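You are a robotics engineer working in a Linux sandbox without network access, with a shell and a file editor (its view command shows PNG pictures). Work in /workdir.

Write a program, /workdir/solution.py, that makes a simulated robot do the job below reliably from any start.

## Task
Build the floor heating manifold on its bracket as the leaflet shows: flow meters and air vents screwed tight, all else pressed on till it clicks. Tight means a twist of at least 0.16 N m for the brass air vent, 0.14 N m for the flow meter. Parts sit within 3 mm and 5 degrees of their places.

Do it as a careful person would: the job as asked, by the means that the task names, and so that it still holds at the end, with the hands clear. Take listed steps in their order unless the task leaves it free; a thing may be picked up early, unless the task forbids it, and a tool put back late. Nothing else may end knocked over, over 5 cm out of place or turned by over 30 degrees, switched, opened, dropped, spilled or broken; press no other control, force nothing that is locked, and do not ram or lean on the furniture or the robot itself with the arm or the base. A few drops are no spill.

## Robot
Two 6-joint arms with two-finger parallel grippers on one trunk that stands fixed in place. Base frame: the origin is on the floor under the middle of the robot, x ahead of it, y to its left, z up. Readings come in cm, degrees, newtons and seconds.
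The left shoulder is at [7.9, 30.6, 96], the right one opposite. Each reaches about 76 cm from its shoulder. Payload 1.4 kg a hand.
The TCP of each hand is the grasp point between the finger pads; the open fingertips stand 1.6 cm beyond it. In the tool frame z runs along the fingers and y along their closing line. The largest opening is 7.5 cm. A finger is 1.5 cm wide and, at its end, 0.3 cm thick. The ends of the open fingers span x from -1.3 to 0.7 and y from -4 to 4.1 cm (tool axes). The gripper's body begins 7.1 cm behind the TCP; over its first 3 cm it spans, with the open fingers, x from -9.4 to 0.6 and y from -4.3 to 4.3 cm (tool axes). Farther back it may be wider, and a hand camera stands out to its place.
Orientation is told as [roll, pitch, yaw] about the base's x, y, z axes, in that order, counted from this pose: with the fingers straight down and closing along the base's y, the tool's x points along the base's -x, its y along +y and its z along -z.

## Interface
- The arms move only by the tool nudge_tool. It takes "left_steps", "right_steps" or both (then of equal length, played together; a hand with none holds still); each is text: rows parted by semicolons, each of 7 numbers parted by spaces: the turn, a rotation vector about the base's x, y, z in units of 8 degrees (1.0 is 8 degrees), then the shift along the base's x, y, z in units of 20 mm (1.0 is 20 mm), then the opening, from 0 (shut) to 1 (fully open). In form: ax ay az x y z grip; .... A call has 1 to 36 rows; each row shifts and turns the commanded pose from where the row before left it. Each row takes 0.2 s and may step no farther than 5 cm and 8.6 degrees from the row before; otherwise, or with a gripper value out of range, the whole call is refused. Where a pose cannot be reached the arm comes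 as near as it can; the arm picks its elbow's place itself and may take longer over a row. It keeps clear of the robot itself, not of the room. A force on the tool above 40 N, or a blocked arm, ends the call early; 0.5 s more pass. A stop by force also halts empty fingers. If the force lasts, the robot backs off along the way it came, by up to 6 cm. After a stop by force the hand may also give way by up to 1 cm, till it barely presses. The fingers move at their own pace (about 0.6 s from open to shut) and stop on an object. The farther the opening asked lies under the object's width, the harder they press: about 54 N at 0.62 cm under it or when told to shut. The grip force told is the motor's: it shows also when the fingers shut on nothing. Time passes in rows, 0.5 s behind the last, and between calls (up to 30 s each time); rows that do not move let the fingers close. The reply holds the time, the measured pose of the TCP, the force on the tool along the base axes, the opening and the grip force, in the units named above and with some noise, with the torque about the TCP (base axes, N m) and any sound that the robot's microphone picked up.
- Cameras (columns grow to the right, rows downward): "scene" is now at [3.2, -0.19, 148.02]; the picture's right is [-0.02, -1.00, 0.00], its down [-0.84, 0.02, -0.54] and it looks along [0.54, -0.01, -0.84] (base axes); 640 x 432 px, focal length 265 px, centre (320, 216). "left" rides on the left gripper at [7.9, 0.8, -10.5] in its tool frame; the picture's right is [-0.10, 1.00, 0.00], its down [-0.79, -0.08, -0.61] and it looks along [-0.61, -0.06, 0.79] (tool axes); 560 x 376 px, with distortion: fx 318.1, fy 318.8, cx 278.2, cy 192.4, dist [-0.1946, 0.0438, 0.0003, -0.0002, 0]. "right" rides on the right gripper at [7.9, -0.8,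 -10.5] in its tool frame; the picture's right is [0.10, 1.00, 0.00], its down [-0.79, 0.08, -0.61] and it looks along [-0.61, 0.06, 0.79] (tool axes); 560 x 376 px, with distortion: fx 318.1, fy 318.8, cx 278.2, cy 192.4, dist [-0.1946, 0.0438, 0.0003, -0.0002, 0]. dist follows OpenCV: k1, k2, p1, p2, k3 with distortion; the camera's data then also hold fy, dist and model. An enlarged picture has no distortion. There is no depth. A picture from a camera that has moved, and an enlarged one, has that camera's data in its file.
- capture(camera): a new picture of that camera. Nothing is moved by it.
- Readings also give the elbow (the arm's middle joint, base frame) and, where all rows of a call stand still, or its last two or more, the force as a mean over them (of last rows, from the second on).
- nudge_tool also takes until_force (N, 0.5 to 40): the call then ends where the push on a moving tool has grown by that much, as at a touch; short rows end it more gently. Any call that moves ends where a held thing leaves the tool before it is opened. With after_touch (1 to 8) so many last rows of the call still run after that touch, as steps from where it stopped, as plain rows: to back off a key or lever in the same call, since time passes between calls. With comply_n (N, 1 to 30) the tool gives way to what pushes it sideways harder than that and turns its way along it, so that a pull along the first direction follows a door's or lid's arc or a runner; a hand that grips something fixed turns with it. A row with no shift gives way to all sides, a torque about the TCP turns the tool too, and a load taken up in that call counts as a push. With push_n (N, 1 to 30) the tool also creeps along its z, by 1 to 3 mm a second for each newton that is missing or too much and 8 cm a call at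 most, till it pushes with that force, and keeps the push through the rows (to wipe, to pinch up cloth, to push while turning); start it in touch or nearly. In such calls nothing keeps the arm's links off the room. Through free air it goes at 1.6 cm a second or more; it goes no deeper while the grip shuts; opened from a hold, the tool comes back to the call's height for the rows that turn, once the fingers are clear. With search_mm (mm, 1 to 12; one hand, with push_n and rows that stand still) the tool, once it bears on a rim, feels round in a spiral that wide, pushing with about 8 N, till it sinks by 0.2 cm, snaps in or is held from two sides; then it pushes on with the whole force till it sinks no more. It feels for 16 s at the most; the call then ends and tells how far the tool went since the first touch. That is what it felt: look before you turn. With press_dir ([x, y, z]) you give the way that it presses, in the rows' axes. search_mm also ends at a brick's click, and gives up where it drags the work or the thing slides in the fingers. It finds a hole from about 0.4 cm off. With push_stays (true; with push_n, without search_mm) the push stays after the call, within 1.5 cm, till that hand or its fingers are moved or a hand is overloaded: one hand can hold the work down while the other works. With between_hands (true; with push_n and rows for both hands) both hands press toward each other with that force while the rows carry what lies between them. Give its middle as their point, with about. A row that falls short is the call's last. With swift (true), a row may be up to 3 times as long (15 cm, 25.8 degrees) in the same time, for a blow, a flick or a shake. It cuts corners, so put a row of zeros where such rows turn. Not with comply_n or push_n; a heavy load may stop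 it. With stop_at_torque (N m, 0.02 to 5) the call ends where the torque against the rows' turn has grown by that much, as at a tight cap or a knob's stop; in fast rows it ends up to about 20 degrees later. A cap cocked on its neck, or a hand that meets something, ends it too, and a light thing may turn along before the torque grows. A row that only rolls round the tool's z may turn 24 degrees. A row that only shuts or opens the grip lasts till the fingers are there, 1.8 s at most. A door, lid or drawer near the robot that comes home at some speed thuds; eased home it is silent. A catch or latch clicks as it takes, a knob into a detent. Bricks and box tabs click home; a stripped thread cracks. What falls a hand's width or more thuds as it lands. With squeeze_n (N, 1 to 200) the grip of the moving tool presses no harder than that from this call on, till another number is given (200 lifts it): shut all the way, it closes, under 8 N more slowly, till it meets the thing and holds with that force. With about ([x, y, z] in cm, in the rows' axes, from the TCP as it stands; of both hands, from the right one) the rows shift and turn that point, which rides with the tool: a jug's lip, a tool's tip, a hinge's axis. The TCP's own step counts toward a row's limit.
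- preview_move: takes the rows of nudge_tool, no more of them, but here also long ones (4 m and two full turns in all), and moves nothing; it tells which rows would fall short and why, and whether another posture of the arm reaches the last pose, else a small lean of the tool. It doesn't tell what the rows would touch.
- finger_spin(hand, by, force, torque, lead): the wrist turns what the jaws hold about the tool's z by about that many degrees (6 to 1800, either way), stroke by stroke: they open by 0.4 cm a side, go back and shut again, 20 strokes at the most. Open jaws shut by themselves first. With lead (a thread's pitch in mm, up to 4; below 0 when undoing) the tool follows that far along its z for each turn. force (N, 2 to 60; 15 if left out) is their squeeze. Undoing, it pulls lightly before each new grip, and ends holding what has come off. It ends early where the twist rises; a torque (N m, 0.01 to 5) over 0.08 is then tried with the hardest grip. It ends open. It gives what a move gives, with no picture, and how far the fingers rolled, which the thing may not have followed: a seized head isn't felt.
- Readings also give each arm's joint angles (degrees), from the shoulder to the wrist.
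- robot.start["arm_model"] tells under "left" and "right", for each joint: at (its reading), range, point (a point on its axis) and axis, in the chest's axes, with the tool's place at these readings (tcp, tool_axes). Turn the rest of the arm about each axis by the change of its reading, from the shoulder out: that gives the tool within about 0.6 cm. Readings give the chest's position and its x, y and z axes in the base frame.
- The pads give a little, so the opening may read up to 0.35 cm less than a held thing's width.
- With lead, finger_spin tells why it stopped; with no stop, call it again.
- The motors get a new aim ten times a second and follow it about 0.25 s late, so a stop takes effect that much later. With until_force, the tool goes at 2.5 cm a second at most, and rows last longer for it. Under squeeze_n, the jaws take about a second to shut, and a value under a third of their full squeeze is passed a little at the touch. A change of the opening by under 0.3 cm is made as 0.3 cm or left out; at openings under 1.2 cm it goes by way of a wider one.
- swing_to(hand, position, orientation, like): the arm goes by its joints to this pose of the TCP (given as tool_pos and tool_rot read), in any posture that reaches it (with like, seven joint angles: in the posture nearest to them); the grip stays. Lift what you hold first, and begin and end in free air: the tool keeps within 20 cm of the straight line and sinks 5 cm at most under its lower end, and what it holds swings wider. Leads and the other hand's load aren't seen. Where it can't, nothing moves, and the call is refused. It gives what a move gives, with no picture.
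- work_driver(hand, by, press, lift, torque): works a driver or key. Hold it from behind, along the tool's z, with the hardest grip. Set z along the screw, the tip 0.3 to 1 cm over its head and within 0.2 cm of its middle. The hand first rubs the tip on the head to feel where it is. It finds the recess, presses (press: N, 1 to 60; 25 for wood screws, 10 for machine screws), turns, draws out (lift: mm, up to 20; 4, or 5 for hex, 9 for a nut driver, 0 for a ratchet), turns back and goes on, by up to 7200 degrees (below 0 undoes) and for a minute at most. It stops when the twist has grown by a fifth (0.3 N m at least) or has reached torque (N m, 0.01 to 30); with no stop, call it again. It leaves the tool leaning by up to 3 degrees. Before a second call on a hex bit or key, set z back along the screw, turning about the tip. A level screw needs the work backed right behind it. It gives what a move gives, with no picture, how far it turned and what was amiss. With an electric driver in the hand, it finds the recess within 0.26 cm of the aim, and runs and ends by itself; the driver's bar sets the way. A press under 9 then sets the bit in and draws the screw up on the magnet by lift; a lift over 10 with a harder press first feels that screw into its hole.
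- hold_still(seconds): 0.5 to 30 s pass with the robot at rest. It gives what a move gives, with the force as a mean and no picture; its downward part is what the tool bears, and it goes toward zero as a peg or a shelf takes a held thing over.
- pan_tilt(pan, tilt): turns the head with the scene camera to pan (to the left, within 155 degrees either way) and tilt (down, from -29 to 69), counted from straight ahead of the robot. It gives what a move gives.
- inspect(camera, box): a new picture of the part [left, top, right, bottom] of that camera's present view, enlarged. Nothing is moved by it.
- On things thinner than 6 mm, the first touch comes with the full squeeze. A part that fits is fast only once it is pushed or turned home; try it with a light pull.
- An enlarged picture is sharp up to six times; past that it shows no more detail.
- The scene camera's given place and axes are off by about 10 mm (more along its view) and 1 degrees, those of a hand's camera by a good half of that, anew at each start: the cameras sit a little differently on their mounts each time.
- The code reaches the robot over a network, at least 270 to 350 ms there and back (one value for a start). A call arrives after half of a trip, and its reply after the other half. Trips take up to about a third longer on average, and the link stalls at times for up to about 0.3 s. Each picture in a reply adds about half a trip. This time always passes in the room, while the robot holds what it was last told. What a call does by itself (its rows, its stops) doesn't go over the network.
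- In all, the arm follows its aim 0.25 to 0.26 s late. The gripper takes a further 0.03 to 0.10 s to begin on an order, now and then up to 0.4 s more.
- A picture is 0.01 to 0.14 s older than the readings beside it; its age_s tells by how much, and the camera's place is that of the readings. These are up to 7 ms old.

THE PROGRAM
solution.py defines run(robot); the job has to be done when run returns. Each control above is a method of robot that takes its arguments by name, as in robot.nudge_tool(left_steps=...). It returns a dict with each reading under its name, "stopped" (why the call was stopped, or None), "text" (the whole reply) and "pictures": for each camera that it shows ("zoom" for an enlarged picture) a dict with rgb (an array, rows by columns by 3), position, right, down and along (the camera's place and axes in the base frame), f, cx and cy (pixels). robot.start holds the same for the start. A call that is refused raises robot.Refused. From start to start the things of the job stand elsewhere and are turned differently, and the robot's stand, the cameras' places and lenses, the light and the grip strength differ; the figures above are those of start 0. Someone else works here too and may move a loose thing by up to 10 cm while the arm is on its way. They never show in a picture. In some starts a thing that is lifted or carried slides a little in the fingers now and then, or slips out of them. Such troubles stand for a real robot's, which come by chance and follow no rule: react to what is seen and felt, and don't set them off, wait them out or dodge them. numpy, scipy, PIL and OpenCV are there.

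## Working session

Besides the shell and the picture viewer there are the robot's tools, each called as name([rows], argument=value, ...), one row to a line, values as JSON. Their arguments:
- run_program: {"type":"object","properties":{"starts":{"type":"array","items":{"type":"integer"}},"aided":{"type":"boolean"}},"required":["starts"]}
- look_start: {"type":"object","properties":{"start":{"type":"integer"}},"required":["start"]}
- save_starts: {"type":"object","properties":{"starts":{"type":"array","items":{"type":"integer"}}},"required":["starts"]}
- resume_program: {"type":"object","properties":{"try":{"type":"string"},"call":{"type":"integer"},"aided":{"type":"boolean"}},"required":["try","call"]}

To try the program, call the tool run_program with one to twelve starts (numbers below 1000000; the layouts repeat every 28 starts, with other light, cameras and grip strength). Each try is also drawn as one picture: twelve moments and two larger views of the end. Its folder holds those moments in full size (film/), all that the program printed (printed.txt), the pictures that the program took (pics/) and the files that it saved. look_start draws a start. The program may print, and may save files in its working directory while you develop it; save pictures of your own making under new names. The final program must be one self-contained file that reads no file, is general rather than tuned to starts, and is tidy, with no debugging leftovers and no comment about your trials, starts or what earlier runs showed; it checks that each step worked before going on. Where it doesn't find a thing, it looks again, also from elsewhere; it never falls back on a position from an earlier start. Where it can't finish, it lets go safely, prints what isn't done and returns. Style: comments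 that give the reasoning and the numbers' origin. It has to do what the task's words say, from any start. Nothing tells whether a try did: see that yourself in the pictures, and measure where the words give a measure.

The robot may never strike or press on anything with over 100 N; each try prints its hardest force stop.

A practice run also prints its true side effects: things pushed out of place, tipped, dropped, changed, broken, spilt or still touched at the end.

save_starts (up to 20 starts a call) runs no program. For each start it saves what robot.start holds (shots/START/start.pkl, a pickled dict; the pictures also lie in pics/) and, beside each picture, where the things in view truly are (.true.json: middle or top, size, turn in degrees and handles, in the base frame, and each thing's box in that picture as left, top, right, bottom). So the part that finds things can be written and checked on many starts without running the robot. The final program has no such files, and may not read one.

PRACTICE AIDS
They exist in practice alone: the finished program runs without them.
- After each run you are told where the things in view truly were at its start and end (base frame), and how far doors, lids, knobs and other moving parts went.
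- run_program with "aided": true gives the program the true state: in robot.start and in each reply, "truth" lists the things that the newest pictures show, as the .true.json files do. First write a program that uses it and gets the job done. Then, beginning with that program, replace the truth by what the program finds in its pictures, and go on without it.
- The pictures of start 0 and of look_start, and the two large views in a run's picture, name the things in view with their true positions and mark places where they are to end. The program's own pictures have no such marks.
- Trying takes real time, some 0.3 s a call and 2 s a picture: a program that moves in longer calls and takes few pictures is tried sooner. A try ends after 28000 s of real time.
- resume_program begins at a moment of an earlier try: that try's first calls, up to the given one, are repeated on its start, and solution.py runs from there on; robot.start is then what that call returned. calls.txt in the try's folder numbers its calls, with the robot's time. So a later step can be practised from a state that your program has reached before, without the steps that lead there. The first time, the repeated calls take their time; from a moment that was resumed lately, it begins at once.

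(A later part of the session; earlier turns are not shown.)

```bash
cd /workdir; cat src/25_models.py src/28_find.py src/30_chain.py
```

```text
# ---------------------------------------------------------------- the kit and the hands, measured from enlarged pictures

TABLE = 74.0                                    # the table's top
REACH = (25.0, -75.0), (77.0, 75.0)             # the corners of the area on it that the arms can work in
BOARD = 1.2                                     # the thickness of the bracket's board
BLOCK = 2.2                                     # the height of the drilled block with the small parts
RAILS = {'blue': (0.0, 0.0, 4.5), 'red': (10.0, 0.0, 8.5)}      # each rail's middle, on the bracket
PORTS = (5.5, 0.0, -5.5)                        # the three circuits along a bar, from the left
POCKET, VENT_PORT = 11.8, -11.8                 # the thermometer's and the vent's places along a bar
BODY = 3.2                                      # a bar's body is this square


def bracket_shape():
    """Origin on the table under the blue rail's middle, x toward the red rail."""
    shape = Shape()
    shape.box((-4.5, 14.5), (-16, 16), (0, BOARD), 'top')
    for x in (-3, 13):
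        for y in (-14.5, 14.5):
            shape.ring(0.38, BOARD, (x, y))
    for colour, (x, _, z) in RAILS.items():
        shape.box((x - 2, x + 2), (-9.4, 9.4), (z - 0.36, z), 'top bottom')
        for y in PORTS:
            shape.ring(1.04, z, (x, y))
        for ys in ((7.8, 9.4), (-7.8, -9.4)):
            shape.box((x - 1.96, x + 1.96), ys, (BOARD, z - 0.36), 'sides bottom')
            for side in (-1, 1):
                clip = [[(x + side * a, y, z + b) for a, b in ((1.67, 0), (1.67, 1.7), (1.93, 2.2), (2.05, 2.2), (2.05, 0))]
                        for y in ys]
                shape.solid(clip[0] + clip[1])
                shape.paint(colour, (x + side * 1.86 - 0.2, np.mean(ys), z + 1.2), (-1, 0, 0))
                for face in clip:
                    shape.outline(face, closed=False)
                for i in (0, 3, 4):
                    shape.outline([clip[0][i], clip[1][i]], closed=False)
    return shape


def bar_shape(colour):
    """Origin under the body's middle, y toward the big nut."""
    shape, half = Shape(), BODY / 2
    shape.beam(BODY, 0.5, (-13.5, 13.5))
    for y in (-9.0, -8.2, 8.2, 9.0):
        shape.outline([(-half + 0.5, y, BODY), (half - 0.5, y, BODY)], closed=False)
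        for x in (-half, half):
            shape.outline([(x, y, 0.5), (x, y, BODY - 0.5)], closed=False)
    for y in (-8.6, 8.6):
        for x in (-0.8, 0.8):
            shape.paint(colour, (x, y, BODY))
    for y in PORTS + (VENT_PORT,):
        shape.paint_round('brass', 1.0, BODY + (1.6 if colour == 'blue' and y in PORTS else 0.9), (0, 1), (0, y))
    shape.paint_round('brass', 0.82, BODY + 1.3, (1, 0), (0, POCKET))
    for y in (14.5, 15.0, 15.5):
        for x in (-1, -0.5, 0.5, 1):
            shape.paint('brass', (x, y, half + 1.76 - 0.577 * abs(x)))
    for y in (VENT_PORT,) + (PORTS if colour == 'red' else ()):
        shape.lathe([(1.28, BODY), (1.28, BODY + 0.82), (1.2, BODY + 0.9)], (0, y))
        shape.ring(0.9, BODY + 0.9, (0, y))
    for y in PORTS if colour == 'blue' else ():
        shape.lathe([(1.65, BODY + 0.25), (1.65, BODY + 0.45), (1.33, BODY + 0.45), (1.33, BODY + 1.45), (1.21, BODY + 1.6)],
                    (0, y), rings=(3, 4))
    for y in PORTS:
        shape.lathe([(0.75, -1.8), (0.91, -1.63), (0.91, 0)], (0, y), rings=(1,))
    shape.lathe([(0.81, BODY), (0.81, BODY + 2.1)], (0, POCKET))
    shape.ring(0.5, BODY + 2.1, (0, POCKET))
    nut = [[(1.75 * np.sin(a), y, half + 1.75 * np.cos(a)) for a in np.arange(6) * np.pi / 3] for y in (13.9, 16.15)]
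    shape.solid(nut[0] + nut[1])
    for face in nut:
        shape.outline(face)
    for edge in zip(*nut):
        shape.outline(edge, closed=False)
    return shape


def turned_shape(profile, rings, colours, marks=()):
    """A small part from (radius, height above its foot) pairs. Of these, rings show as edges; marks are further
    circles on it. colours holds (colour, radius, height, normal) of bands of spots, its main colour first."""
    shape = Shape()
    shape.lathe(profile, rings=rings)
    for radius, z in marks:
        shape.ring(radius, z)
    for band in colours:
        shape.paint_round(*band)
    return shape


def dial_shape(colour):
    return turned_shape([(0.3, 0), (0.3, 2.0), (2.0, 2.0), (2.0, 3.1), (1.85, 3.3)], (0, 2, 3, 4),
                        [(colour, 2.0, 2.6, SIDE), (colour, 1.2, 2.0, UNDER), ('white', 1.3, 3.3, TOP)], [(1.68, 3.3)])


def slab_shape(length, width, bottom, top):
    shape = Shape()
    shape.box((-length / 2, length / 2), (-width / 2, width / 2), (bottom, top))
    return shape


SIDE, TOP, UNDER = (1, 0), (0, 1), (0, -1)
SHAPES = {
    'bracket': bracket_shape(),
    'table': slab_shape(200, 200, -50, 0),
    'block': slab_shape(17.5, 18, 0, BLOCK),
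    'rest': slab_shape(15, 22, 0, 2.6),
    'blue bar': bar_shape('blue'),
    'red bar': bar_shape('red'),
    'flow meter': turned_shape(
        [(0.75, 0), (0.75, 0.8), (1.27, 0.8), (1.27, 2.48), (1.18, 2.6), (0.8, 2.6), (0.8, 6.3), (0.68, 6.4)],
        (0, 2, 3, 4, 5, 7), [('black', 1.27, 1.3, SIDE), ('black', 1.27, 2.1, SIDE), ('black', 1.05, 2.6, TOP),
                             ('grey', 0.8, 4.5, SIDE), ('grey', 0.8, 5.7, SIDE)]),
    'air vent': turned_shape(
        [(0.75, 0), (0.75, 0.8), (1.2, 0.8), (1.2, 1.8), (1.62, 1.8), (1.62, 4.8), (1.44, 5.0), (0.37, 5.0), (0.37, 5.8)],
        (0, 4, 5, 6, 7, 8), [('brass', 1.62, 2.3, SIDE), ('brass', 1.62, 3.3, SIDE), ('brass', 1.62, 4.3, SIDE),
                             ('brass', 1.1, 5.0, TOP)]),
    'collar': turned_shape([(1.6, 0), (1.6, 1.77)], (0, 1),
                           [('red', 1.6, 0.5, SIDE), ('red', 1.22, 1.8, TOP), ('red', 1.45, 0, UNDER)], [(0.83, 1.8)]),
    'valve head': turned_shape(
        [(1.95, 0), (1.95, 1.29), (2.0, 1.29), (2.0, 4.78), (1.8, 4.98), (1.04, 4.98), (1.04, 5.4)], (0, 2, 3, 4, 5, 6),
        [('white', 2.0, 2.5, SIDE), ('white', 2.0, 4.0, SIDE), ('white', 1.5, 5.0, TOP), ('blue', 0.6, 5.4, TOP)]),
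    'blue thermometer': dial_shape('blue'),
    'red thermometer': dial_shape('red'),
}


def finger_shape(width):
    """Both fingers in the tool's frame at this opening, with the edges that the hand's camera sees."""
    shape = Shape()
    for side in (-1, 1):
        def at(points):
            return [(x, side * (width / 2 + y), z) for x, y, z in points]
        shape.outline(at([(0.58, 0.223, 1.45), (0.58, 0.7, -1.19), (0.607, 2.24, -4.95)]), closed=False)
        shape.outline(at([(0.607, 2.26, -5.25), (0.607, 2.26, -6.2)]), closed=False)
        shape.outline(at([(-0.69, 0, 1.45), (-2.05, 0.03, 0), (-4.11, 0.17, -2.3)]), closed=False)
        shape.outline(at([(0.48, 0.02, 1.6), (0.48, 0.18, 1.6)]), closed=False)
        tip = [(0.5, 0, 1.6), (0.5, 0.2, 1.6), (-0.55, 0, 1.6), (-0.55, 0.2, 1.6)]
        middle = [(0.55, 0, -1.19), (0.55, 0.66, -1.19), (-3.1, 0.1, -1.19), (-3.1, 0.3, -1.19)]
        root = [(0.55, 0, -4.95), (0.55, 2.2, -4.95), (-8.0, 0.3, -4.6), (-8.0, 1.0, -4.6)]
        end = [(x, y, -7.1) for x in (0.55, -9.4) for y in (0, 2.2)]
        for a, b in ((tip, middle), (middle, root), (root, end)):
            shape.solid(at(a + b))
    return shape


def camera_mount(side):
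    """The hand camera's pose in the tool's frame, as the robot's description gives it."""
    s = 1 if side == 'left' else -1
    axes = np.array([[-0.10 * s, 0.995, 0], [-0.787, -0.079 * s, -0.612], [-0.609, -0.061 * s, 0.791]]).T
    return pose([7.93, 0.8 * s, -10.5], Rotation.from_matrix(axes).as_matrix())


# ---------------------------------------------------------------- finding things by colour, then by their edges

def colour_maps(view, cast):
    """How much each pixel looks like each colour, from 0 to 1. cast is the camera's mean colour over the room."""
    def above(value, softness):
        return 1 / (1 + np.exp(np.clip(-value / softness, -30, 30)))

    logs = np.log((view.smooth + 4) / (cast / cast.mean()).astype(np.float32))
    red, green, blue = logs.transpose(2, 0, 1)
    chroma, light = logs.max(2) - logs.min(2), logs.max(2)
    around = cv2.medianBlur(np.clip(40 * light, 0, 255).astype(np.uint8), 91) / np.float32(40)
    return {'red': above(red - np.maximum(green, blue) - 0.5, 0.08),
            'blue': above(blue - red - 0.6, 0.07) * above(blue - green - 0.25, 0.05),
            'brass': above(green - blue - 0.5, 0.08) * above(red - green + 0.05, 0.04) * above(0.5 - red + green, 0.06),
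            'white': above(light - np.median(light) - 0.15, 0.1) * above(0.35 - chroma, 0.05),
            'grey': above(light - around + 0.35, 0.1) * above(0.3 - chroma, 0.05),
            'black': above(around - light - 0.45, 0.1) * above(0.4 - chroma, 0.06)}


def colour_scores(view, camera, maps, shape, T, shifts):
    """How well the picture's colours fit the shape at pose T, for each of these shifts of it."""
    eye = carry(inv(T), camera[:3, 3] - shifts.mean(0))
    moved = (shifts @ camera[:3, :3]).astype(np.float32)[:, None]

    def mean(colour, points):
        pixels = view.project(carry(inv(camera) @ T, points).astype(np.float32) + moved)
        return (view.sample(maps[colour], pixels) * view.inside(pixels)).mean(1)

    scores = []
    for colour, spots in shape.spots.items():
        points, normals = np.array(spots)[:, :3], np.array(spots)[:, 3:]
        facing = np.einsum('ij,ij->i', normals, unit(eye - points)) > 0.3
        facing[facing] = ~shape.hides((points + 0.05 * normals)[facing], eye)
        if facing.any():
            scores.append(mean(colour, points[facing]))
    # A small part's main colour must end at its outline, which tells it from larger patches of that colour.
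    corners = np.vstack(shape.corners)
    if not shape.large():
        axes = np.linalg.svd((eye - corners.mean(0))[None])[2][1:]
        ways = np.array([[np.cos(a), np.sin(a)] for a in np.arange(12) * np.pi / 6]) @ axes
        scores[0] = scores[0] * (1 - mean(next(iter(shape.spots)), corners[np.argmax(ways @ corners.T, 1)] + 0.6 * ways))
    return np.prod(scores, axis=0) ** (1 / len(scores))


def refit(view, camera, shape, T, sigma, covers=()):
    """Fits the shape's edges to the picture from pose T on; gives the new pose and the fit."""
    fit = Fit([Sight(view, shape, lambda x: inv(camera) @ nudged(T, x), covers)], np.maximum(sigma, 1e-3))
    return nudged(T, fit.x), fit


def scan(view, camera, maps, shape, rests, count):
    """Up to count best places of a shape in the picture, as (merit, pose). rests are ways it may lie, at x = y = 0."""
    pitch = 0.7 if shape.large() else 0.35
    rays = view.rays([(u, v) for u in (0, view.width) for v in (0, view.height)]) @ camera[:3, :3].T
    corners = camera[:2, 3] + rays[:, :2] * ((TABLE - camera[2, 3]) / rays[:, 2:])
    xs, ys = map(np.arange, np.maximum(corners.min(0), REACH[0]), np.minimum(corners.max(0), REACH[1]), (pitch, pitch))
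    shifts = np.array([(x, y, 0) for y in ys for x in xs])
    scores = np.hstack([[colour_scores(view, camera, maps, shape, rest, strip) for rest in rests]
                        for strip in np.array_split(shifts, len(shifts) // 8000 + 1)])
    best, found = scores.max(0), []
    while len(found) < count and best.max() > 0.2:
        k = np.argmax(best)
        T = nudged(rests[np.argmax(scores[:, k])], np.r_[shifts[k], 0, 0, 0])
        T, fit = refit(view, camera, shape, T, [pitch, pitch, 0.1, 0.3, 0.3, 3])
        found.append((fit.support * colour_scores(view, camera, maps, shape, T, np.zeros((1, 3)))[0], T))
        best[np.linalg.norm(shifts - shifts[k], axis=1) < 2.5] = 0
    return sorted(found, key=lambda f: -f[0])


# ---------------------------------------------------------------- an arm's joints

def turn_about(axis, a, b):
    """The angle that turns a onto b about the axis."""
    return np.degrees(np.arctan2(axis @ np.cross(a, b), a @ b - (axis @ a) * (axis @ b)))


class Chain:
    """The six joints of one arm as robot.start's arm_model tells them: swivel, three pitches, wrist yaw, roll."""

    def __init__(self, model, chest):
        moving = self.moving = [i for i, axis in enumerate(model['axis']) if norm(axis) > 0.5]
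        self.rest = np.array(model['at'])[moving]
        self.limits = np.array(model['range'])[moving]
        self.points = np.array(model['point'])[moving] + chest
        self.axes = unit(np.array(model['axis'])[moving])
        axes = Rotation.from_matrix(np.array(model['tool_axes']).T).as_matrix()
        self.tool = pose(np.array(model['tcp']) + chest, axes)
        # The axes of the last two joints meet in the wrist's centre.
        self.wrist = self.points[5] + self.axes[5] * (self.axes[5] @ (self.points[4] - self.points[5]))

    def frames(self, q):
        """The tool's pose, and a point on each joint's axis with that axis."""
        R, shift, points, axes = np.eye(3), np.zeros(3), [], []
        for point, axis, angle in zip(self.points, self.axes, q - self.rest):
            points.append(R @ point + shift)
            axes.append(R @ axis)
            R = R @ rot(axis * angle)
            shift = points[-1] - R @ point
        return pose(shift, R) @ self.tool, np.array(points), np.array(axes)

    def forward(self, q):
        return self.frames(q)[0]

    def levers(self, q, point):
        """For each joint, how a point that rides on the tool moves (cm) and turns as the joint turns a radian."""
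        _, points, axes = self.frames(q)
        return np.hstack([np.cross(axes, point - points), axes])

    def inverse(self, T):
        """The joint angles for a pose of the tool, with the elbow up; None if it is too far off."""
        (base, shoulder, elbow, hinge), (swivel, pitch, yaw, roll) = self.points[:4], self.axes[[0, 1, 4, 5]]
        motion = T @ inv(self.tool)
        q0 = turn_about(swivel, self.wrist - base, carry(motion, self.wrist) - base)
        motion = nudged(motion, np.r_[0, 0, 0, -q0 * swivel], base)
        new_roll = motion[:3, :3] @ roll
        new_yaw = unit(np.cross(pitch, new_roll)) * np.sign(yaw @ np.cross(pitch, roll))
        total = turn_about(pitch, yaw, new_yaw)
        R = rot(total * pitch)
        q4 = turn_about(new_yaw, R @ roll, new_roll)
        q5 = turn_about(new_roll, new_yaw, motion[:3, :3] @ yaw)
        span = carry(motion, self.wrist) + R @ (hinge - self.wrist) - shoulder
        upper, fore = elbow - shoulder, hinge - elbow
        cosine = (span @ span - upper @ upper - fore @ fore) / (2 * norm(upper) * norm(fore))
        if abs(cosine) > 1:
            return None
        q2 = np.degrees(np.arccos(cosine)) - turn_about(pitch, upper, fore)
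        q1 = turn_about(pitch, upper + rot(q2 * pitch) @ fore, span)
        q = self.rest + [q0, q1, q2, total - q1 - q2, q4, q5]
        middle = self.limits.mean(1)
        return middle + wrap(q - middle)
```

```bash
cd /workdir; cat src/40_arm.py src/45_plan.py
```

```text
# ---------------------------------------------------------------- moving an arm, and knowing where it truly is

OPENING = 7.5                                   # the gripper's largest opening
DRAG = np.array([0.08, 0.35, 0.15, 0.6, 0.55, 0.55])    # degrees that friction keeps each joint behind its aim
STIFFNESS = np.array([230, 330, 310, 11.8, 10, 10])     # N m per radian with which each joint seeks its aim
DROOP = np.array([0, -0.012, 0, -0.04, 0, 0])   # degrees that the hand's weight bends a joint, per cm of lever
FLEX = np.array([0, 2, 2, 50, 50, 0]) * 1e-4    # the same for a load, per N cm
# What may differ between the read and the true pose, as standard deviations: the joints' zeros, their droop,
# the arm's stand, the hand on its wrist, and a rest that holds only near the posture where it was seen.
ERRORS = np.r_[0.7, 0.7, 0.7, 2.0, 2.0, 2.0, 0, 0.01, 0.01, 0.02, 0.02, 0,
               1.2, 1.2, 0.3, 0.4, 0.4, 1.0, 0.05, 0.05, 0.05, 0.2, 0.2, 0.2, 0.07, 0.07, 0.05, 0.15, 0.15, 0.15]


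class Trouble(Exception):
    """A step did not go as meant; the text says what was seen."""


class Arm:
    """One arm with its hand and camera. Poses given to and by it are true ones, as far as its pictures have told."""

    def __init__(self, robot, side):
        self.robot, self.side, self.reply = robot, side, robot.start
        self.chain = Chain(robot.start['arm_model'][side], np.array(robot.start['chest position']))
        self.aim = self.goal = self.joints()
        self.bias, self.way = np.zeros(6), np.zeros(6)
        self.opening, self.squeeze = min(self.width(), OPENING), 200
        self.told_mount = inv(self.chain.forward(self.aim)) @ View(robot.start['pictures'][side]).read
        self.mount = camera_mount(side)
        self.held, self.hold = None, None      # the thing in the fingers, and its pose in the tool's frame
        self.heard = ''                         # the sounds during its moves, since this was last cleared
        self.load = 0.0                         # the weight that hangs on the fingers (N)
        self.errors, self.cov, self.seen_at = np.zeros(len(ERRORS)), np.diag(ERRORS ** 2), self.aim

    # ---- readings

    def joints(self):
        """The joint angles, which are read to 0.1 degree, refined by the TCP, which is read to 0.1 mm."""
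        q = np.array(self.reply[self.side + '_joint angles'])[self.chain.moving]
        at = self.chain.forward(q)[:3, 3]
        return q + np.degrees(np.linalg.pinv(self.chain.levers(q, at)[:, :3].T)
                              @ (self.reply[self.side + '_tool_pos'] - at))

    def width(self):
        return self.reply[self.side + '_gripper_width']

    def force(self):
        return np.array(self.reply.get(self.side + '_mean force', self.reply[self.side + '_force']))

    def twist(self, point):
        """The torque on the tool (N m) about the upright through this point."""
        lever = (self.here()[:3, 3] - point) / 100
        return self.reply[self.side + '_torque'][2] + np.cross(lever, self.force())[2]

    def listen(self, reply):
        self.heard += ' '.join(line for line in reply['text'].split('\n') if line.startswith('heard'))
        return reply

    def here(self):
        return self.pose_at(self.joints())

    # ---- the true pose: a Kalman filter over ERRORS, fed by pictures of things that stand fixed

    def fading(self, q):
        """How much of each error carries over from the last picture's posture to q."""
        return np.r_[np.ones(len(ERRORS) - 6), np.full(6, np.exp(-norm(q - self.seen_at) / 60))]

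    def pose_at(self, q, errors=None):
        zeros, droop, stand, wrist, rest = (self.errors * self.fading(q) if errors is None else errors).reshape(5, 6)
        T, points, axes = self.chain.frames(q)
        levers = np.cross(axes, carry(T, [-3, 0, -13]) - points)[:, 2]      # of the hand's centre of mass
        bend = (DROOP + droop) * levers - self.load * FLEX * np.cross(axes, T[:3, 3] - points)[:, 2]
        T = nudged(self.chain.forward(q + zeros + bend), stand, (55, 0, 80))
        return nudged(T @ nudged(np.eye(4), wrist), rest)

    def joints_for(self, T, rounds=3):
        """The joint readings at which the tool truly is at T; None if out of reach."""
        read = T
        for _ in range(rounds):
            q = self.chain.inverse(read)
            if q is None:
                return None
            read = nudged(read, gap(T, self.pose_at(q)))
        return self.chain.inverse(read)

    def outlook(self, q):
        """The errors carried over to q, their covariance, and how the pose depends on them."""
        fading = self.fading(q)
        errors = self.errors * fading
        cov = self.cov * np.outer(fading, fading) + np.diag(ERRORS ** 2 * (1 - fading ** 2))
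        T = self.pose_at(q, errors)
        slopes = np.array([gap(self.pose_at(q, errors + step), T) for step in 1e-3 * np.eye(len(errors))]).T / 1e-3
        return errors, cov, slopes

    def doubt(self, q):
        """The standard deviations of the true pose at q."""
        _, cov, slopes = self.outlook(q)
        return np.sqrt(np.diag(slopes @ cov @ slopes.T))

    def learn(self, q, T, noise):
        """Takes in that the tool was seen at T, with this covariance, when the joints read q."""
        errors, cov, slopes = self.outlook(q)
        gain = cov @ slopes.T @ np.linalg.inv(slopes @ cov @ slopes.T + noise)
        self.errors = errors + gain @ gap(T, self.pose_at(q, errors))
        self.cov, self.seen_at = cov - gain @ slopes @ cov, q

    def look(self):
        """A picture of the hand's camera, and the joint readings that belong to it."""
        view = View(self.listen(self.robot.capture(camera=self.side))['pictures'][self.side])
        return view, self.chain.inverse(view.read @ inv(self.told_mount))

    # ---- moving

    def send(self, aims, rest=0, **options):
        """Commands these joint angles, a row each, and then so many rows of rest."""
        rows, T = [], self.chain.forward(self.aim)
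        for aim in aims:
            step = gap(self.chain.forward(aim), T)
            parts = int(max(norm(step[:3]) / 4.9, norm(step[3:]) / 8.5)) + 1       # a row's limits
            rows += [np.r_[step[3:] / 8, step[:3] / 2] / parts] * parts
            self.aim, T = aim, self.chain.forward(aim)
        rows = [' '.join('%.5f' % v for v in (*row, self.opening / OPENING)) for row in rows + [np.zeros(6)] * rest]
        for i in range(0, len(rows), 36):
            self.reply = self.listen(self.robot.nudge_tool(**{self.side + '_steps': ';'.join(rows[i:i + 36])},
                                                           squeeze_n=self.squeeze, **options))
            if self.reply['stopped']:
                # After a stop the command is where the tool is.
                self.aim = self.goal = self.joints()
                self.bias, self.way = np.zeros(6), np.zeros(6)
                raise Trouble('%s arm %s' % (self.side, self.reply['stopped']))

    def follow(self, path, push=(0, 0, 0), rest=2, **options):
        """Leads the joints along path, aiming ahead by their drag, and by what makes the tool push (N) at the end."""
        aims = []
        for q in path:
            self.way = np.clip(self.way + (q - self.goal) / 0.04, -1, 1)
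            self.goal = q
            aims.append(q + self.bias + DRAG * self.way + self.strain(q, self.load * UP + push))
        self.send(aims, rest, **options)

    def strain(self, q, force):
        """How far beyond q the joints must aim for the fingertips to exert this force (N)."""
        levers = self.chain.levers(q, carry(self.chain.forward(q), [0, 0, 1]))[:, :3] / 100
        return np.degrees(levers @ force / STIFFNESS)

    def paced(self, path_at, pace):
        """Rows along a path given from 0 to 1, with at most pace cm or twice that in degrees, easing in and out."""
        marks = [self.chain.forward(path_at(s)) for s in np.linspace(0, 1, 5)]
        length = sum(max(norm(step[:3]), norm(step[3:]) / 2) for step in map(gap, marks[1:], marks))
        count = int(1.4 * length / pace) + 1
        share = np.arange(1, count + 1) / count
        return [path_at(s) for s in share - 0.4 * np.sin(2 * np.pi * share) / (2 * np.pi)]

    def within_reach(self, T):
        q = self.joints_for(T)
        if q is None or np.any(q < self.chain.limits[:, 0]) or np.any(q > self.chain.limits[:, 1]):
            raise Trouble('%s arm cannot reach %s' % (self.side, T[:3, 3].round(1)))
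        return q

    def straight(self, goal, pace=2.0, start=None):
        """Joint angles for rows along the straight line to the goal."""
        start = self.pose_at(self.goal) if start is None else start
        step = gap(goal, start)
        return self.paced(lambda s: self.within_reach(nudged(start, s * step)), pace)

    def swing(self, q, pace=4.0, start=None):
        """Joint angles for rows that turn all joints evenly to q."""
        start = self.goal if start is None else start
        return self.paced(lambda s: start + s * (q - start), pace)

    def move(self, path, rest=2):
        """Follows a path through free air. About half of what the joints then lack is sag, and is aimed off."""
        self.follow(path, rest=rest)
        if rest:
            q = self.joints()
            self.bias, self.goal = self.bias + 0.45 * (self.goal - q), q

    def hand(self, opening, squeeze=200):
        self.opening, self.squeeze = opening, squeeze
        self.send([], rest=1)


# ---------------------------------------------------------------- choosing how to hold the hand, and ways through the room

TOE = np.array([0.5, 0.0, 1.6])                 # the fingertips' lowest corner when the hand is tilted


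# A way to hold a part: how high over its foot the toe goes, how far past its axis, the part's width there,
# and the squeeze in N (200 is the gripper's full force, which push fits need; the meter's tube is only carried).
Grip = namedtuple('Grip', 'toe past width squeeze', defaults=[200])
GRIPS = {
    'blue bar': [Grip(BODY + 0.6, 0.2, 2.66)],  # by the middle boss, above its hexagon: the body is out of reach
    'red bar': [Grip(BODY + 0.15, 0.2, 2.56)],
    'flow meter': [Grip(1.15, 0.3, 2.54, 26), Grip(3.0, 0.5, 1.6, 20), Grip(4.3, 0.5, 1.6, 20)],
    'air vent': [Grip(2.1, 0.5, 3.24, 21), Grip(3.2, 0.4, 3.24, 21)],
    'collar': [Grip(0.3, 0.3, 3.2)],
    'valve head': [Grip(1.8, 0.6, 4.0), Grip(3.0, 0.5, 4.0)],
    'blue thermometer': [Grip(2.25, 0.15, 4.0)],
    'red thermometer': [Grip(2.25, 0.15, 4.0)],
}
SPARE = 1.4                                     # the fingers open this much wider than the part
TILTS, AZIMUTHS = np.arange(20, 76, 5), np.arange(-120, 121, 7.5)


class Thing:
    """Something on the table. It is fixed once it is known to stay where it is."""

    def __init__(self, name, T, fixed=False):
        self.name, self.pose, self.fixed = name, T, fixed

    @property
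    def shape(self):
        return SHAPES[self.name]


def chain_of(*corners, step=0.8):
    """Points along the lines from each corner to the next."""
    corners = np.array(corners, float)
    return np.vstack([np.linspace(a, b, int(norm(b - a) / step) + 2) for a, b in zip(corners, corners[1:])])


def hand_points(arm, width):
    """Points on the hand in the tool's frame: those of the fingers, and those of its body and camera."""
    finger = np.vstack([chain_of((0.58, 0, -7), (0.58, 0, 1.6), (-0.6, 0, 1.6), (-2.05, 0, 0), (-4.1, 0.2, -2.3), step=0.5),
                        chain_of((0.58, 0.22, 1.6), (0.58, 0.7, -1.2), (0.6, 2.25, -5), (0.6, 2.25, -7), step=0.5)])
    finger[:, 1] += width / 2
    # The camera is a cube of 2.2 cm on a stalk; it is kept clear both where it is said to be and where it seems to be.
    cube = list(product((-1.2, 0, 1.2), (-1.2, 0, 1.2), (-2.3, -1.1, 0.1)))
    body = [chain_of((0.7, -4.5, z), (0.7, 4.5, z), step=1.5) for z in (-7, -10)] + [chain_of((0, 0, -11), (8, 0, -11))]
    body += [carry(mount, cube) for mount in (arm.mount, camera_mount(arm.side))]
    return np.vstack([finger, finger * [1, -1, 1]]), np.vstack(body)


def room(points, things, far=3.0):
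    """How far these points stay from the things, if that is less than far."""
    least = far
    for thing in things:
        local, (low, high) = carry(inv(thing.pose), points), thing.shape.bounds()
        near = np.all((local > low - least) & (local < high + least), axis=1) if least > 0 else []
        if np.any(near):
            least = min(least, thing.shape.distance(local[near]).min())
    return least


def grip_pose(foot, grip, azimuth, tilt):
    """The tool's pose on a part with this foot; the azimuth counts from the part's x."""
    R = attitude(azimuth, tilt)
    return foot @ pose(rot([0, 0, azimuth]) @ [grip.past, 0, grip.toe] - R @ TOE, R)


def ease(arm, T):
    """The least angle by which the joints stay within their useful ranges at this pose."""
    q = arm.joints_for(T, 1)
    if q is None:
        return -99.0
    limits = arm.chain.limits.copy()
    limits[2, 0] = 25                           # the elbow is straight at 14 degrees
    limits[4] = 10, 170                         # beyond these, the wrist's pitch and roll axes nearly line up
    return float(np.minimum(q - limits[:, 0], limits[:, 1] - q).min())


def comforts(arm, foot, grip, rise, things, tilts=TILTS, looking=True):
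    """For each of TILTS and AZIMUTHS, how well the hand can hold a part with this foot, and up to rise above it:
    1 with all the margins wished for, and 0 if not at all."""
    fingers, body = hand_points(arm, grip.width + SPARE)
    sight = chain_of(arm.mount[:3, 3], TOE, step=1.5)[:-2]
    things = [thing for thing in things if room(foot[None, :3, 3], [thing], 22) < 22]
    table = np.zeros((len(TILTS), len(AZIMUTHS)))
    for i, j in np.ndindex(table.shape):
        T = grip_pose(foot, grip, AZIMUTHS[j], TILTS[i])
        least = ease(arm, lifted(T, rise)) / 20 if TILTS[i] in tilts else 0
        if least > 0:
            least = min(least, ease(arm, T) / 20, (room(carry(T, body), things) - 0.3) / 1.5)
        if least > 0:                           # the toe is meant to come close to what the part stands on
            least = min(least, (room(carry(T, fingers) + 0.4 * UP, things) - 0.2) / 0.4)
        if least > 0 and looking:
            least = min(least, max(0.15, 0.3 + room(carry(T, sight), things)))
        table[i, j] = np.clip(least, 0, 1)
    return table
```

```bash
cd /workdir; cat src/50_cell.py
```

```text
# ---------------------------------------------------------------- what is known of the table, and how it is kept up

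KIT = {'blue bar': 1, 'red bar': 1, 'flow meter': 3, 'air vent': 2, 'collar': 3, 'valve head': 3,
       'blue thermometer': 1, 'red thermometer': 1}
# How high each thing's origin stands above the table as delivered: on the bars' rest, or sunk in the drilled block.
STOCK = {'blue bar': 2.6, 'red bar': 2.6, 'flow meter': 1.4, 'air vent': 1.4, 'collar': 0, 'valve head': 0,
         'blue thermometer': 0.2, 'red thermometer': 0.2}
TABLE_TOP = Thing('table', flat([55, 0, TABLE]))
PARKED = {'left': pose([28, 44, 100], attitude(30, 10)), 'right': pose([25, -48, 100], attitude(-40, 10))}


class Cell:
    """The robot at its table: the things on it, the pictures that tell where they are, and moves that keep clear."""

    def __init__(self, robot):
        self.robot, self.things, self.stands = robot, [], []
        self.arms = {side: Arm(robot, side) for side in ('left', 'right')}

    def note(self, *words):
        pass

    def named(self, name, fixed=False):
        return [thing for thing in self.things if thing.name == name and thing.fixed == fixed]

    def obstacles(self, *but):
        return [TABLE_TOP] + [thing for thing in self.stands + self.things if thing not in but]

    # ---- the head's camera

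    def head_view(self, point, width):
        """An enlarged picture round a point, about so many cm wide there."""
        seen = carry(inv(self.head), point)
        size = np.array([self.scene.width, self.scene.height]) * min(width * self.scene.focal[0] / seen[2] / self.scene.width, 1)
        corner = np.clip(self.scene.project(seen) - size / 2, 0, [self.scene.width, self.scene.height] - size)
        box = [int(v) for v in (*corner, *(corner + size))]
        return View(self.robot.inspect(camera='scene', box=box)['pictures']['zoom'])

    def find_bracket(self):
        """The bracket on the level table is the datum: the head camera's pose is corrected to agree with it."""
        self.robot.pan_tilt(pan=-5, tilt=55)
        self.scene = View(self.robot.capture(camera='scene')['pictures']['scene'])
        self.head, self.cast = self.scene.read, self.scene.rgb.reshape(-1, 3).mean(0)
        shape = SHAPES['bracket']
        for y in (0, -25, 25):
            view = self.head_view([55, y, TABLE], 62)
            found = scan(view, view.read, colour_maps(view, self.cast), shape,
                         [flat([0, 0, TABLE], yaw) for yaw in range(-40, 41, 4)], 2)
            if found and found[0][0] > 0.45:
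                break
        else:
            raise Trouble('the bracket is not in sight')
        view = self.head_view(carry(found[0][1], [5, 0, 3]), 40)
        seen, fit = refit(view, view.read, shape, found[0][1], [1, 1, 1, 0.7, 0.7, 1])
        self.bracket = Thing('bracket', flat([*seen[:2, 3], TABLE], yaw_of(seen)), fixed=True)
        self.head = self.bracket.pose @ inv(seen) @ view.read
        self.things = [self.bracket]
        self.note('bracket', fit.support, self.bracket.pose[:2, 3], yaw_of(seen))

    def survey(self):
        """Finds all loose things anew; both arms must be parked."""
        views = [self.head_view([52, y, TABLE], 58) for y in (24, -5, -34)]
        maps = [colour_maps(view, self.cast) for view in views]
        self.things = [thing for thing in self.things if thing.fixed]
        for name, count in KIT.items():
            count -= len(self.named(name, fixed=True))
            yaws = range(30, 151, 4) if name.endswith('bar') else [0]
            rests = [flat([0, 0, TABLE + STOCK[name]], yaw) for yaw in yaws]
            found = [f for view, colours in zip(views, maps) if count
                     for f in scan(view, self.head, colours, SHAPES[name], rests, count + 2)]
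            for merit, T in sorted(found, key=lambda f: -f[0]):
                middle = carry(T, SHAPES[name].middle())
                if merit > 0.3 and len(self.named(name)) < count and room(middle[None], self.things) > 0.5:
                    self.things.append(Thing(name, flat([*T[:2, 3], TABLE + STOCK[name]], yaw_of(T))))
                    self.note('found', name, merit, T[:2, 3], yaw_of(T))

    def find_stands(self):
        """The rest lies under the two bars, and the three meters stand in the block's back row, 6.3 cm off its middle."""
        bars, meters = self.named('blue bar') + self.named('red bar'), self.named('flow meter')
        if len(bars) == 2:
            middle = np.mean([bar.pose[:2, 3] for bar in bars], axis=0)
            self.stands.append(Thing('rest', flat([*middle, TABLE], yaw_of(bars[0].pose))))
        if len(meters) == 3:
            right, middle, left = sorted((meter.pose[:2, 3] for meter in meters), key=lambda place: place[1])
            yaw = np.degrees(np.arctan2(right[0] - left[0], left[1] - right[1]))
            self.stands.append(Thing('block', flat([*middle, TABLE], yaw) @ pose([-6.3, 0, 0])))

    # ---- the hands' cameras

    def covers(self, arm, T, but):
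        """All that may hide a thing from the camera of a hand at T."""
        to_camera = inv(T @ arm.mount)
        covers = [(finger_shape(arm.width()), inv(arm.mount), 0.1)]
        if arm.held and arm.held is not but:
            covers.append((arm.held.shape, inv(arm.mount) @ arm.hold, 0.1))
        return covers + [(thing.shape, to_camera @ thing.pose, 0.0 if thing.fixed else 0.1)
                         for thing in self.stands + self.things if thing not in (but, arm.held)]

    def see_hand(self, arm, view, q, give=0.0):
        """The hand's true pose by the fixed things in its picture, and its covariance; None if they don't show.
        give is how far (cm) contact may have bent the arm."""
        T, sigma = arm.pose_at(q), np.hypot(1.5 * arm.doubt(q), give * np.array([1, 1, 1, 3, 3, 3]))
        sights = [Sight(view, thing.shape, lambda x, P=thing.pose: inv(nudged(T, x) @ arm.mount) @ P,
                        lambda x, thing=thing: self.covers(arm, nudged(T, x), thing))
                  for thing in self.things if thing.fixed and thing is not arm.held]
        fit = Fit(sights, sigma)
        self.note('  hand', fit.support, fit.count, fit.x)
        return (nudged(T, fit.x), fit.cov) if fit.support > 0.45 and fit.count > 60 else None

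    def locate_hand(self, arm, view, q):
        """Learns the pose of a hand in free air."""
        seen = self.see_hand(arm, view, q)
        if seen:
            arm.learn(q, seen[0], 4 * seen[1] + np.diag([0.02, 0.02, 0.02, 0.05, 0.05, 0.05]) ** 2)

    def locate_thing(self, arm, view, q, thing, play):
        """Learns where a loose thing stands, up to play off its noted place, and from its known height the hand's."""
        T = arm.pose_at(q)

        def slid(x):
            return nudged(thing.pose, [x[6], x[7], 0, 0, 0, x[8]])

        fit = Fit([Sight(view, thing.shape, lambda x: inv(nudged(T, x[:6]) @ arm.mount) @ slid(x), self.covers(arm, T, thing))],
                  np.r_[1.5 * arm.doubt(q), play, play, 3 * play if thing.name.endswith('bar') else 0.01])
        self.note('  thing', thing.name, fit.support, fit.count, fit.x)
        if fit.support < 0.45 or fit.count < 20:
            return False
        arm.learn(q, nudged(T, fit.x[:6]), 4 * fit.cov[:6, :6] + np.diag([0.05, 0.05, 0.03, 0.2, 0.2, 0.2]) ** 2)
        seen = arm.pose_at(q) @ inv(nudged(T, fit.x[:6])) @ slid(fit.x)
        thing.pose = pose(seen[:3, 3], slid(fit.x)[:3, :3])
        return True

    def locate_held(self, arm, view, q, sigma):
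        """Measures how the held thing sits in the fingers; gives the share of its edges that were found."""
        hold = arm.hold
        fit = Fit([Sight(view, arm.held.shape, lambda x: inv(arm.mount) @ nudged(hold, x, TOE),
                         self.covers(arm, arm.pose_at(q), arm.held))], sigma)
        self.note('  held', fit.support, fit.count, fit.x)
        if fit.support > 0.45:
            arm.hold = nudged(hold, fit.x, TOE)
        return fit.support

    def calibrate_mount(self, arm):
        """The fingers show where the camera truly sits on the hand."""
        view = View(self.robot.start['pictures'][arm.side])
        fit = Fit([Sight(view, finger_shape(arm.width()), lambda x: nudged(inv(arm.mount), x))], [0.5] * 3 + [0.6] * 3)
        arm.mount = inv(nudged(inv(arm.mount), fit.x))
        self.note('mount', fit.support, fit.x)

    def calibrate(self, arm):
        """Three looks at the bracket in differing postures tell most of the arm's errors."""
        side = 1 if arm.side == 'left' else -1
        for x, y, z, azimuth, tilt in ((-8, 10, 17, 30, 35), (-3, 9, 16, 65, 52), (2, 2, 17, 5, 55)):
            self.travel(arm, self.bracket.pose @ pose([x, side * y, z], attitude(-side * azimuth, tilt)))
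            self.locate_hand(arm, *arm.look())

    # ---- moves that keep clear

    def clearance(self, arm, T):
        """How far the hand at T and what it holds stay from everything else."""
        points = list(hand_points(arm, arm.opening if arm.held is None else arm.width()))
        if arm.held:
            points.append(carry(arm.hold, arm.held.shape.hull()))
        return room(carry(T, np.vstack(points)), self.obstacles(arm.held))

    def raised(self, arm, T, height):
        """T at this height at least, drawn back toward the shoulder as far as reach demands."""
        back = unit(np.r_[arm.chain.points[0, :2] - T[:2, 3], 0])
        for pull in range(12):
            higher = pose(pull * back + max(height - T[2, 3], 0) * UP) @ T
            if ease(arm, higher) > 0:
                return higher
        return T

    def travel(self, arm, goal, rest=3):
        """Goes to the goal, rising on the way as far as is needed to pass 2 cm clear of everything."""
        start, end = arm.pose_at(arm.goal), arm.within_reach(goal)
        pace = 2.5 if arm.held else 4.0
        margin = min(2.0, self.clearance(arm, start) - 0.1, self.clearance(arm, goal) - 0.1)
        for height in min(start[2, 3], goal[2, 3]) + np.array([0, 3, 6, 9, 12, 16, 20]):
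            stops = [arm.goal] + [arm.within_reach(self.raised(arm, T, height)) for T in (start, goal) if T[2, 3] < height] + [end]
            legs = [(a, b) for a, b in zip(stops, stops[1:])]
            if all(self.clearance(arm, arm.pose_at(q)) > margin for a, b in legs for q in arm.swing(b, 1.5, a)):
                break
        arm.move([q for a, b in legs for q in arm.swing(b, pace, a)], rest)

    def park(self, arm):
        if norm(gap(arm.pose_at(arm.goal), PARKED[arm.side])[:3]) > 5:
            self.travel(arm, PARKED[arm.side], rest=0)

    def make_way_for(self, arm):
        for other in self.arms.values():
            if other is not arm:
                self.park(other)
```

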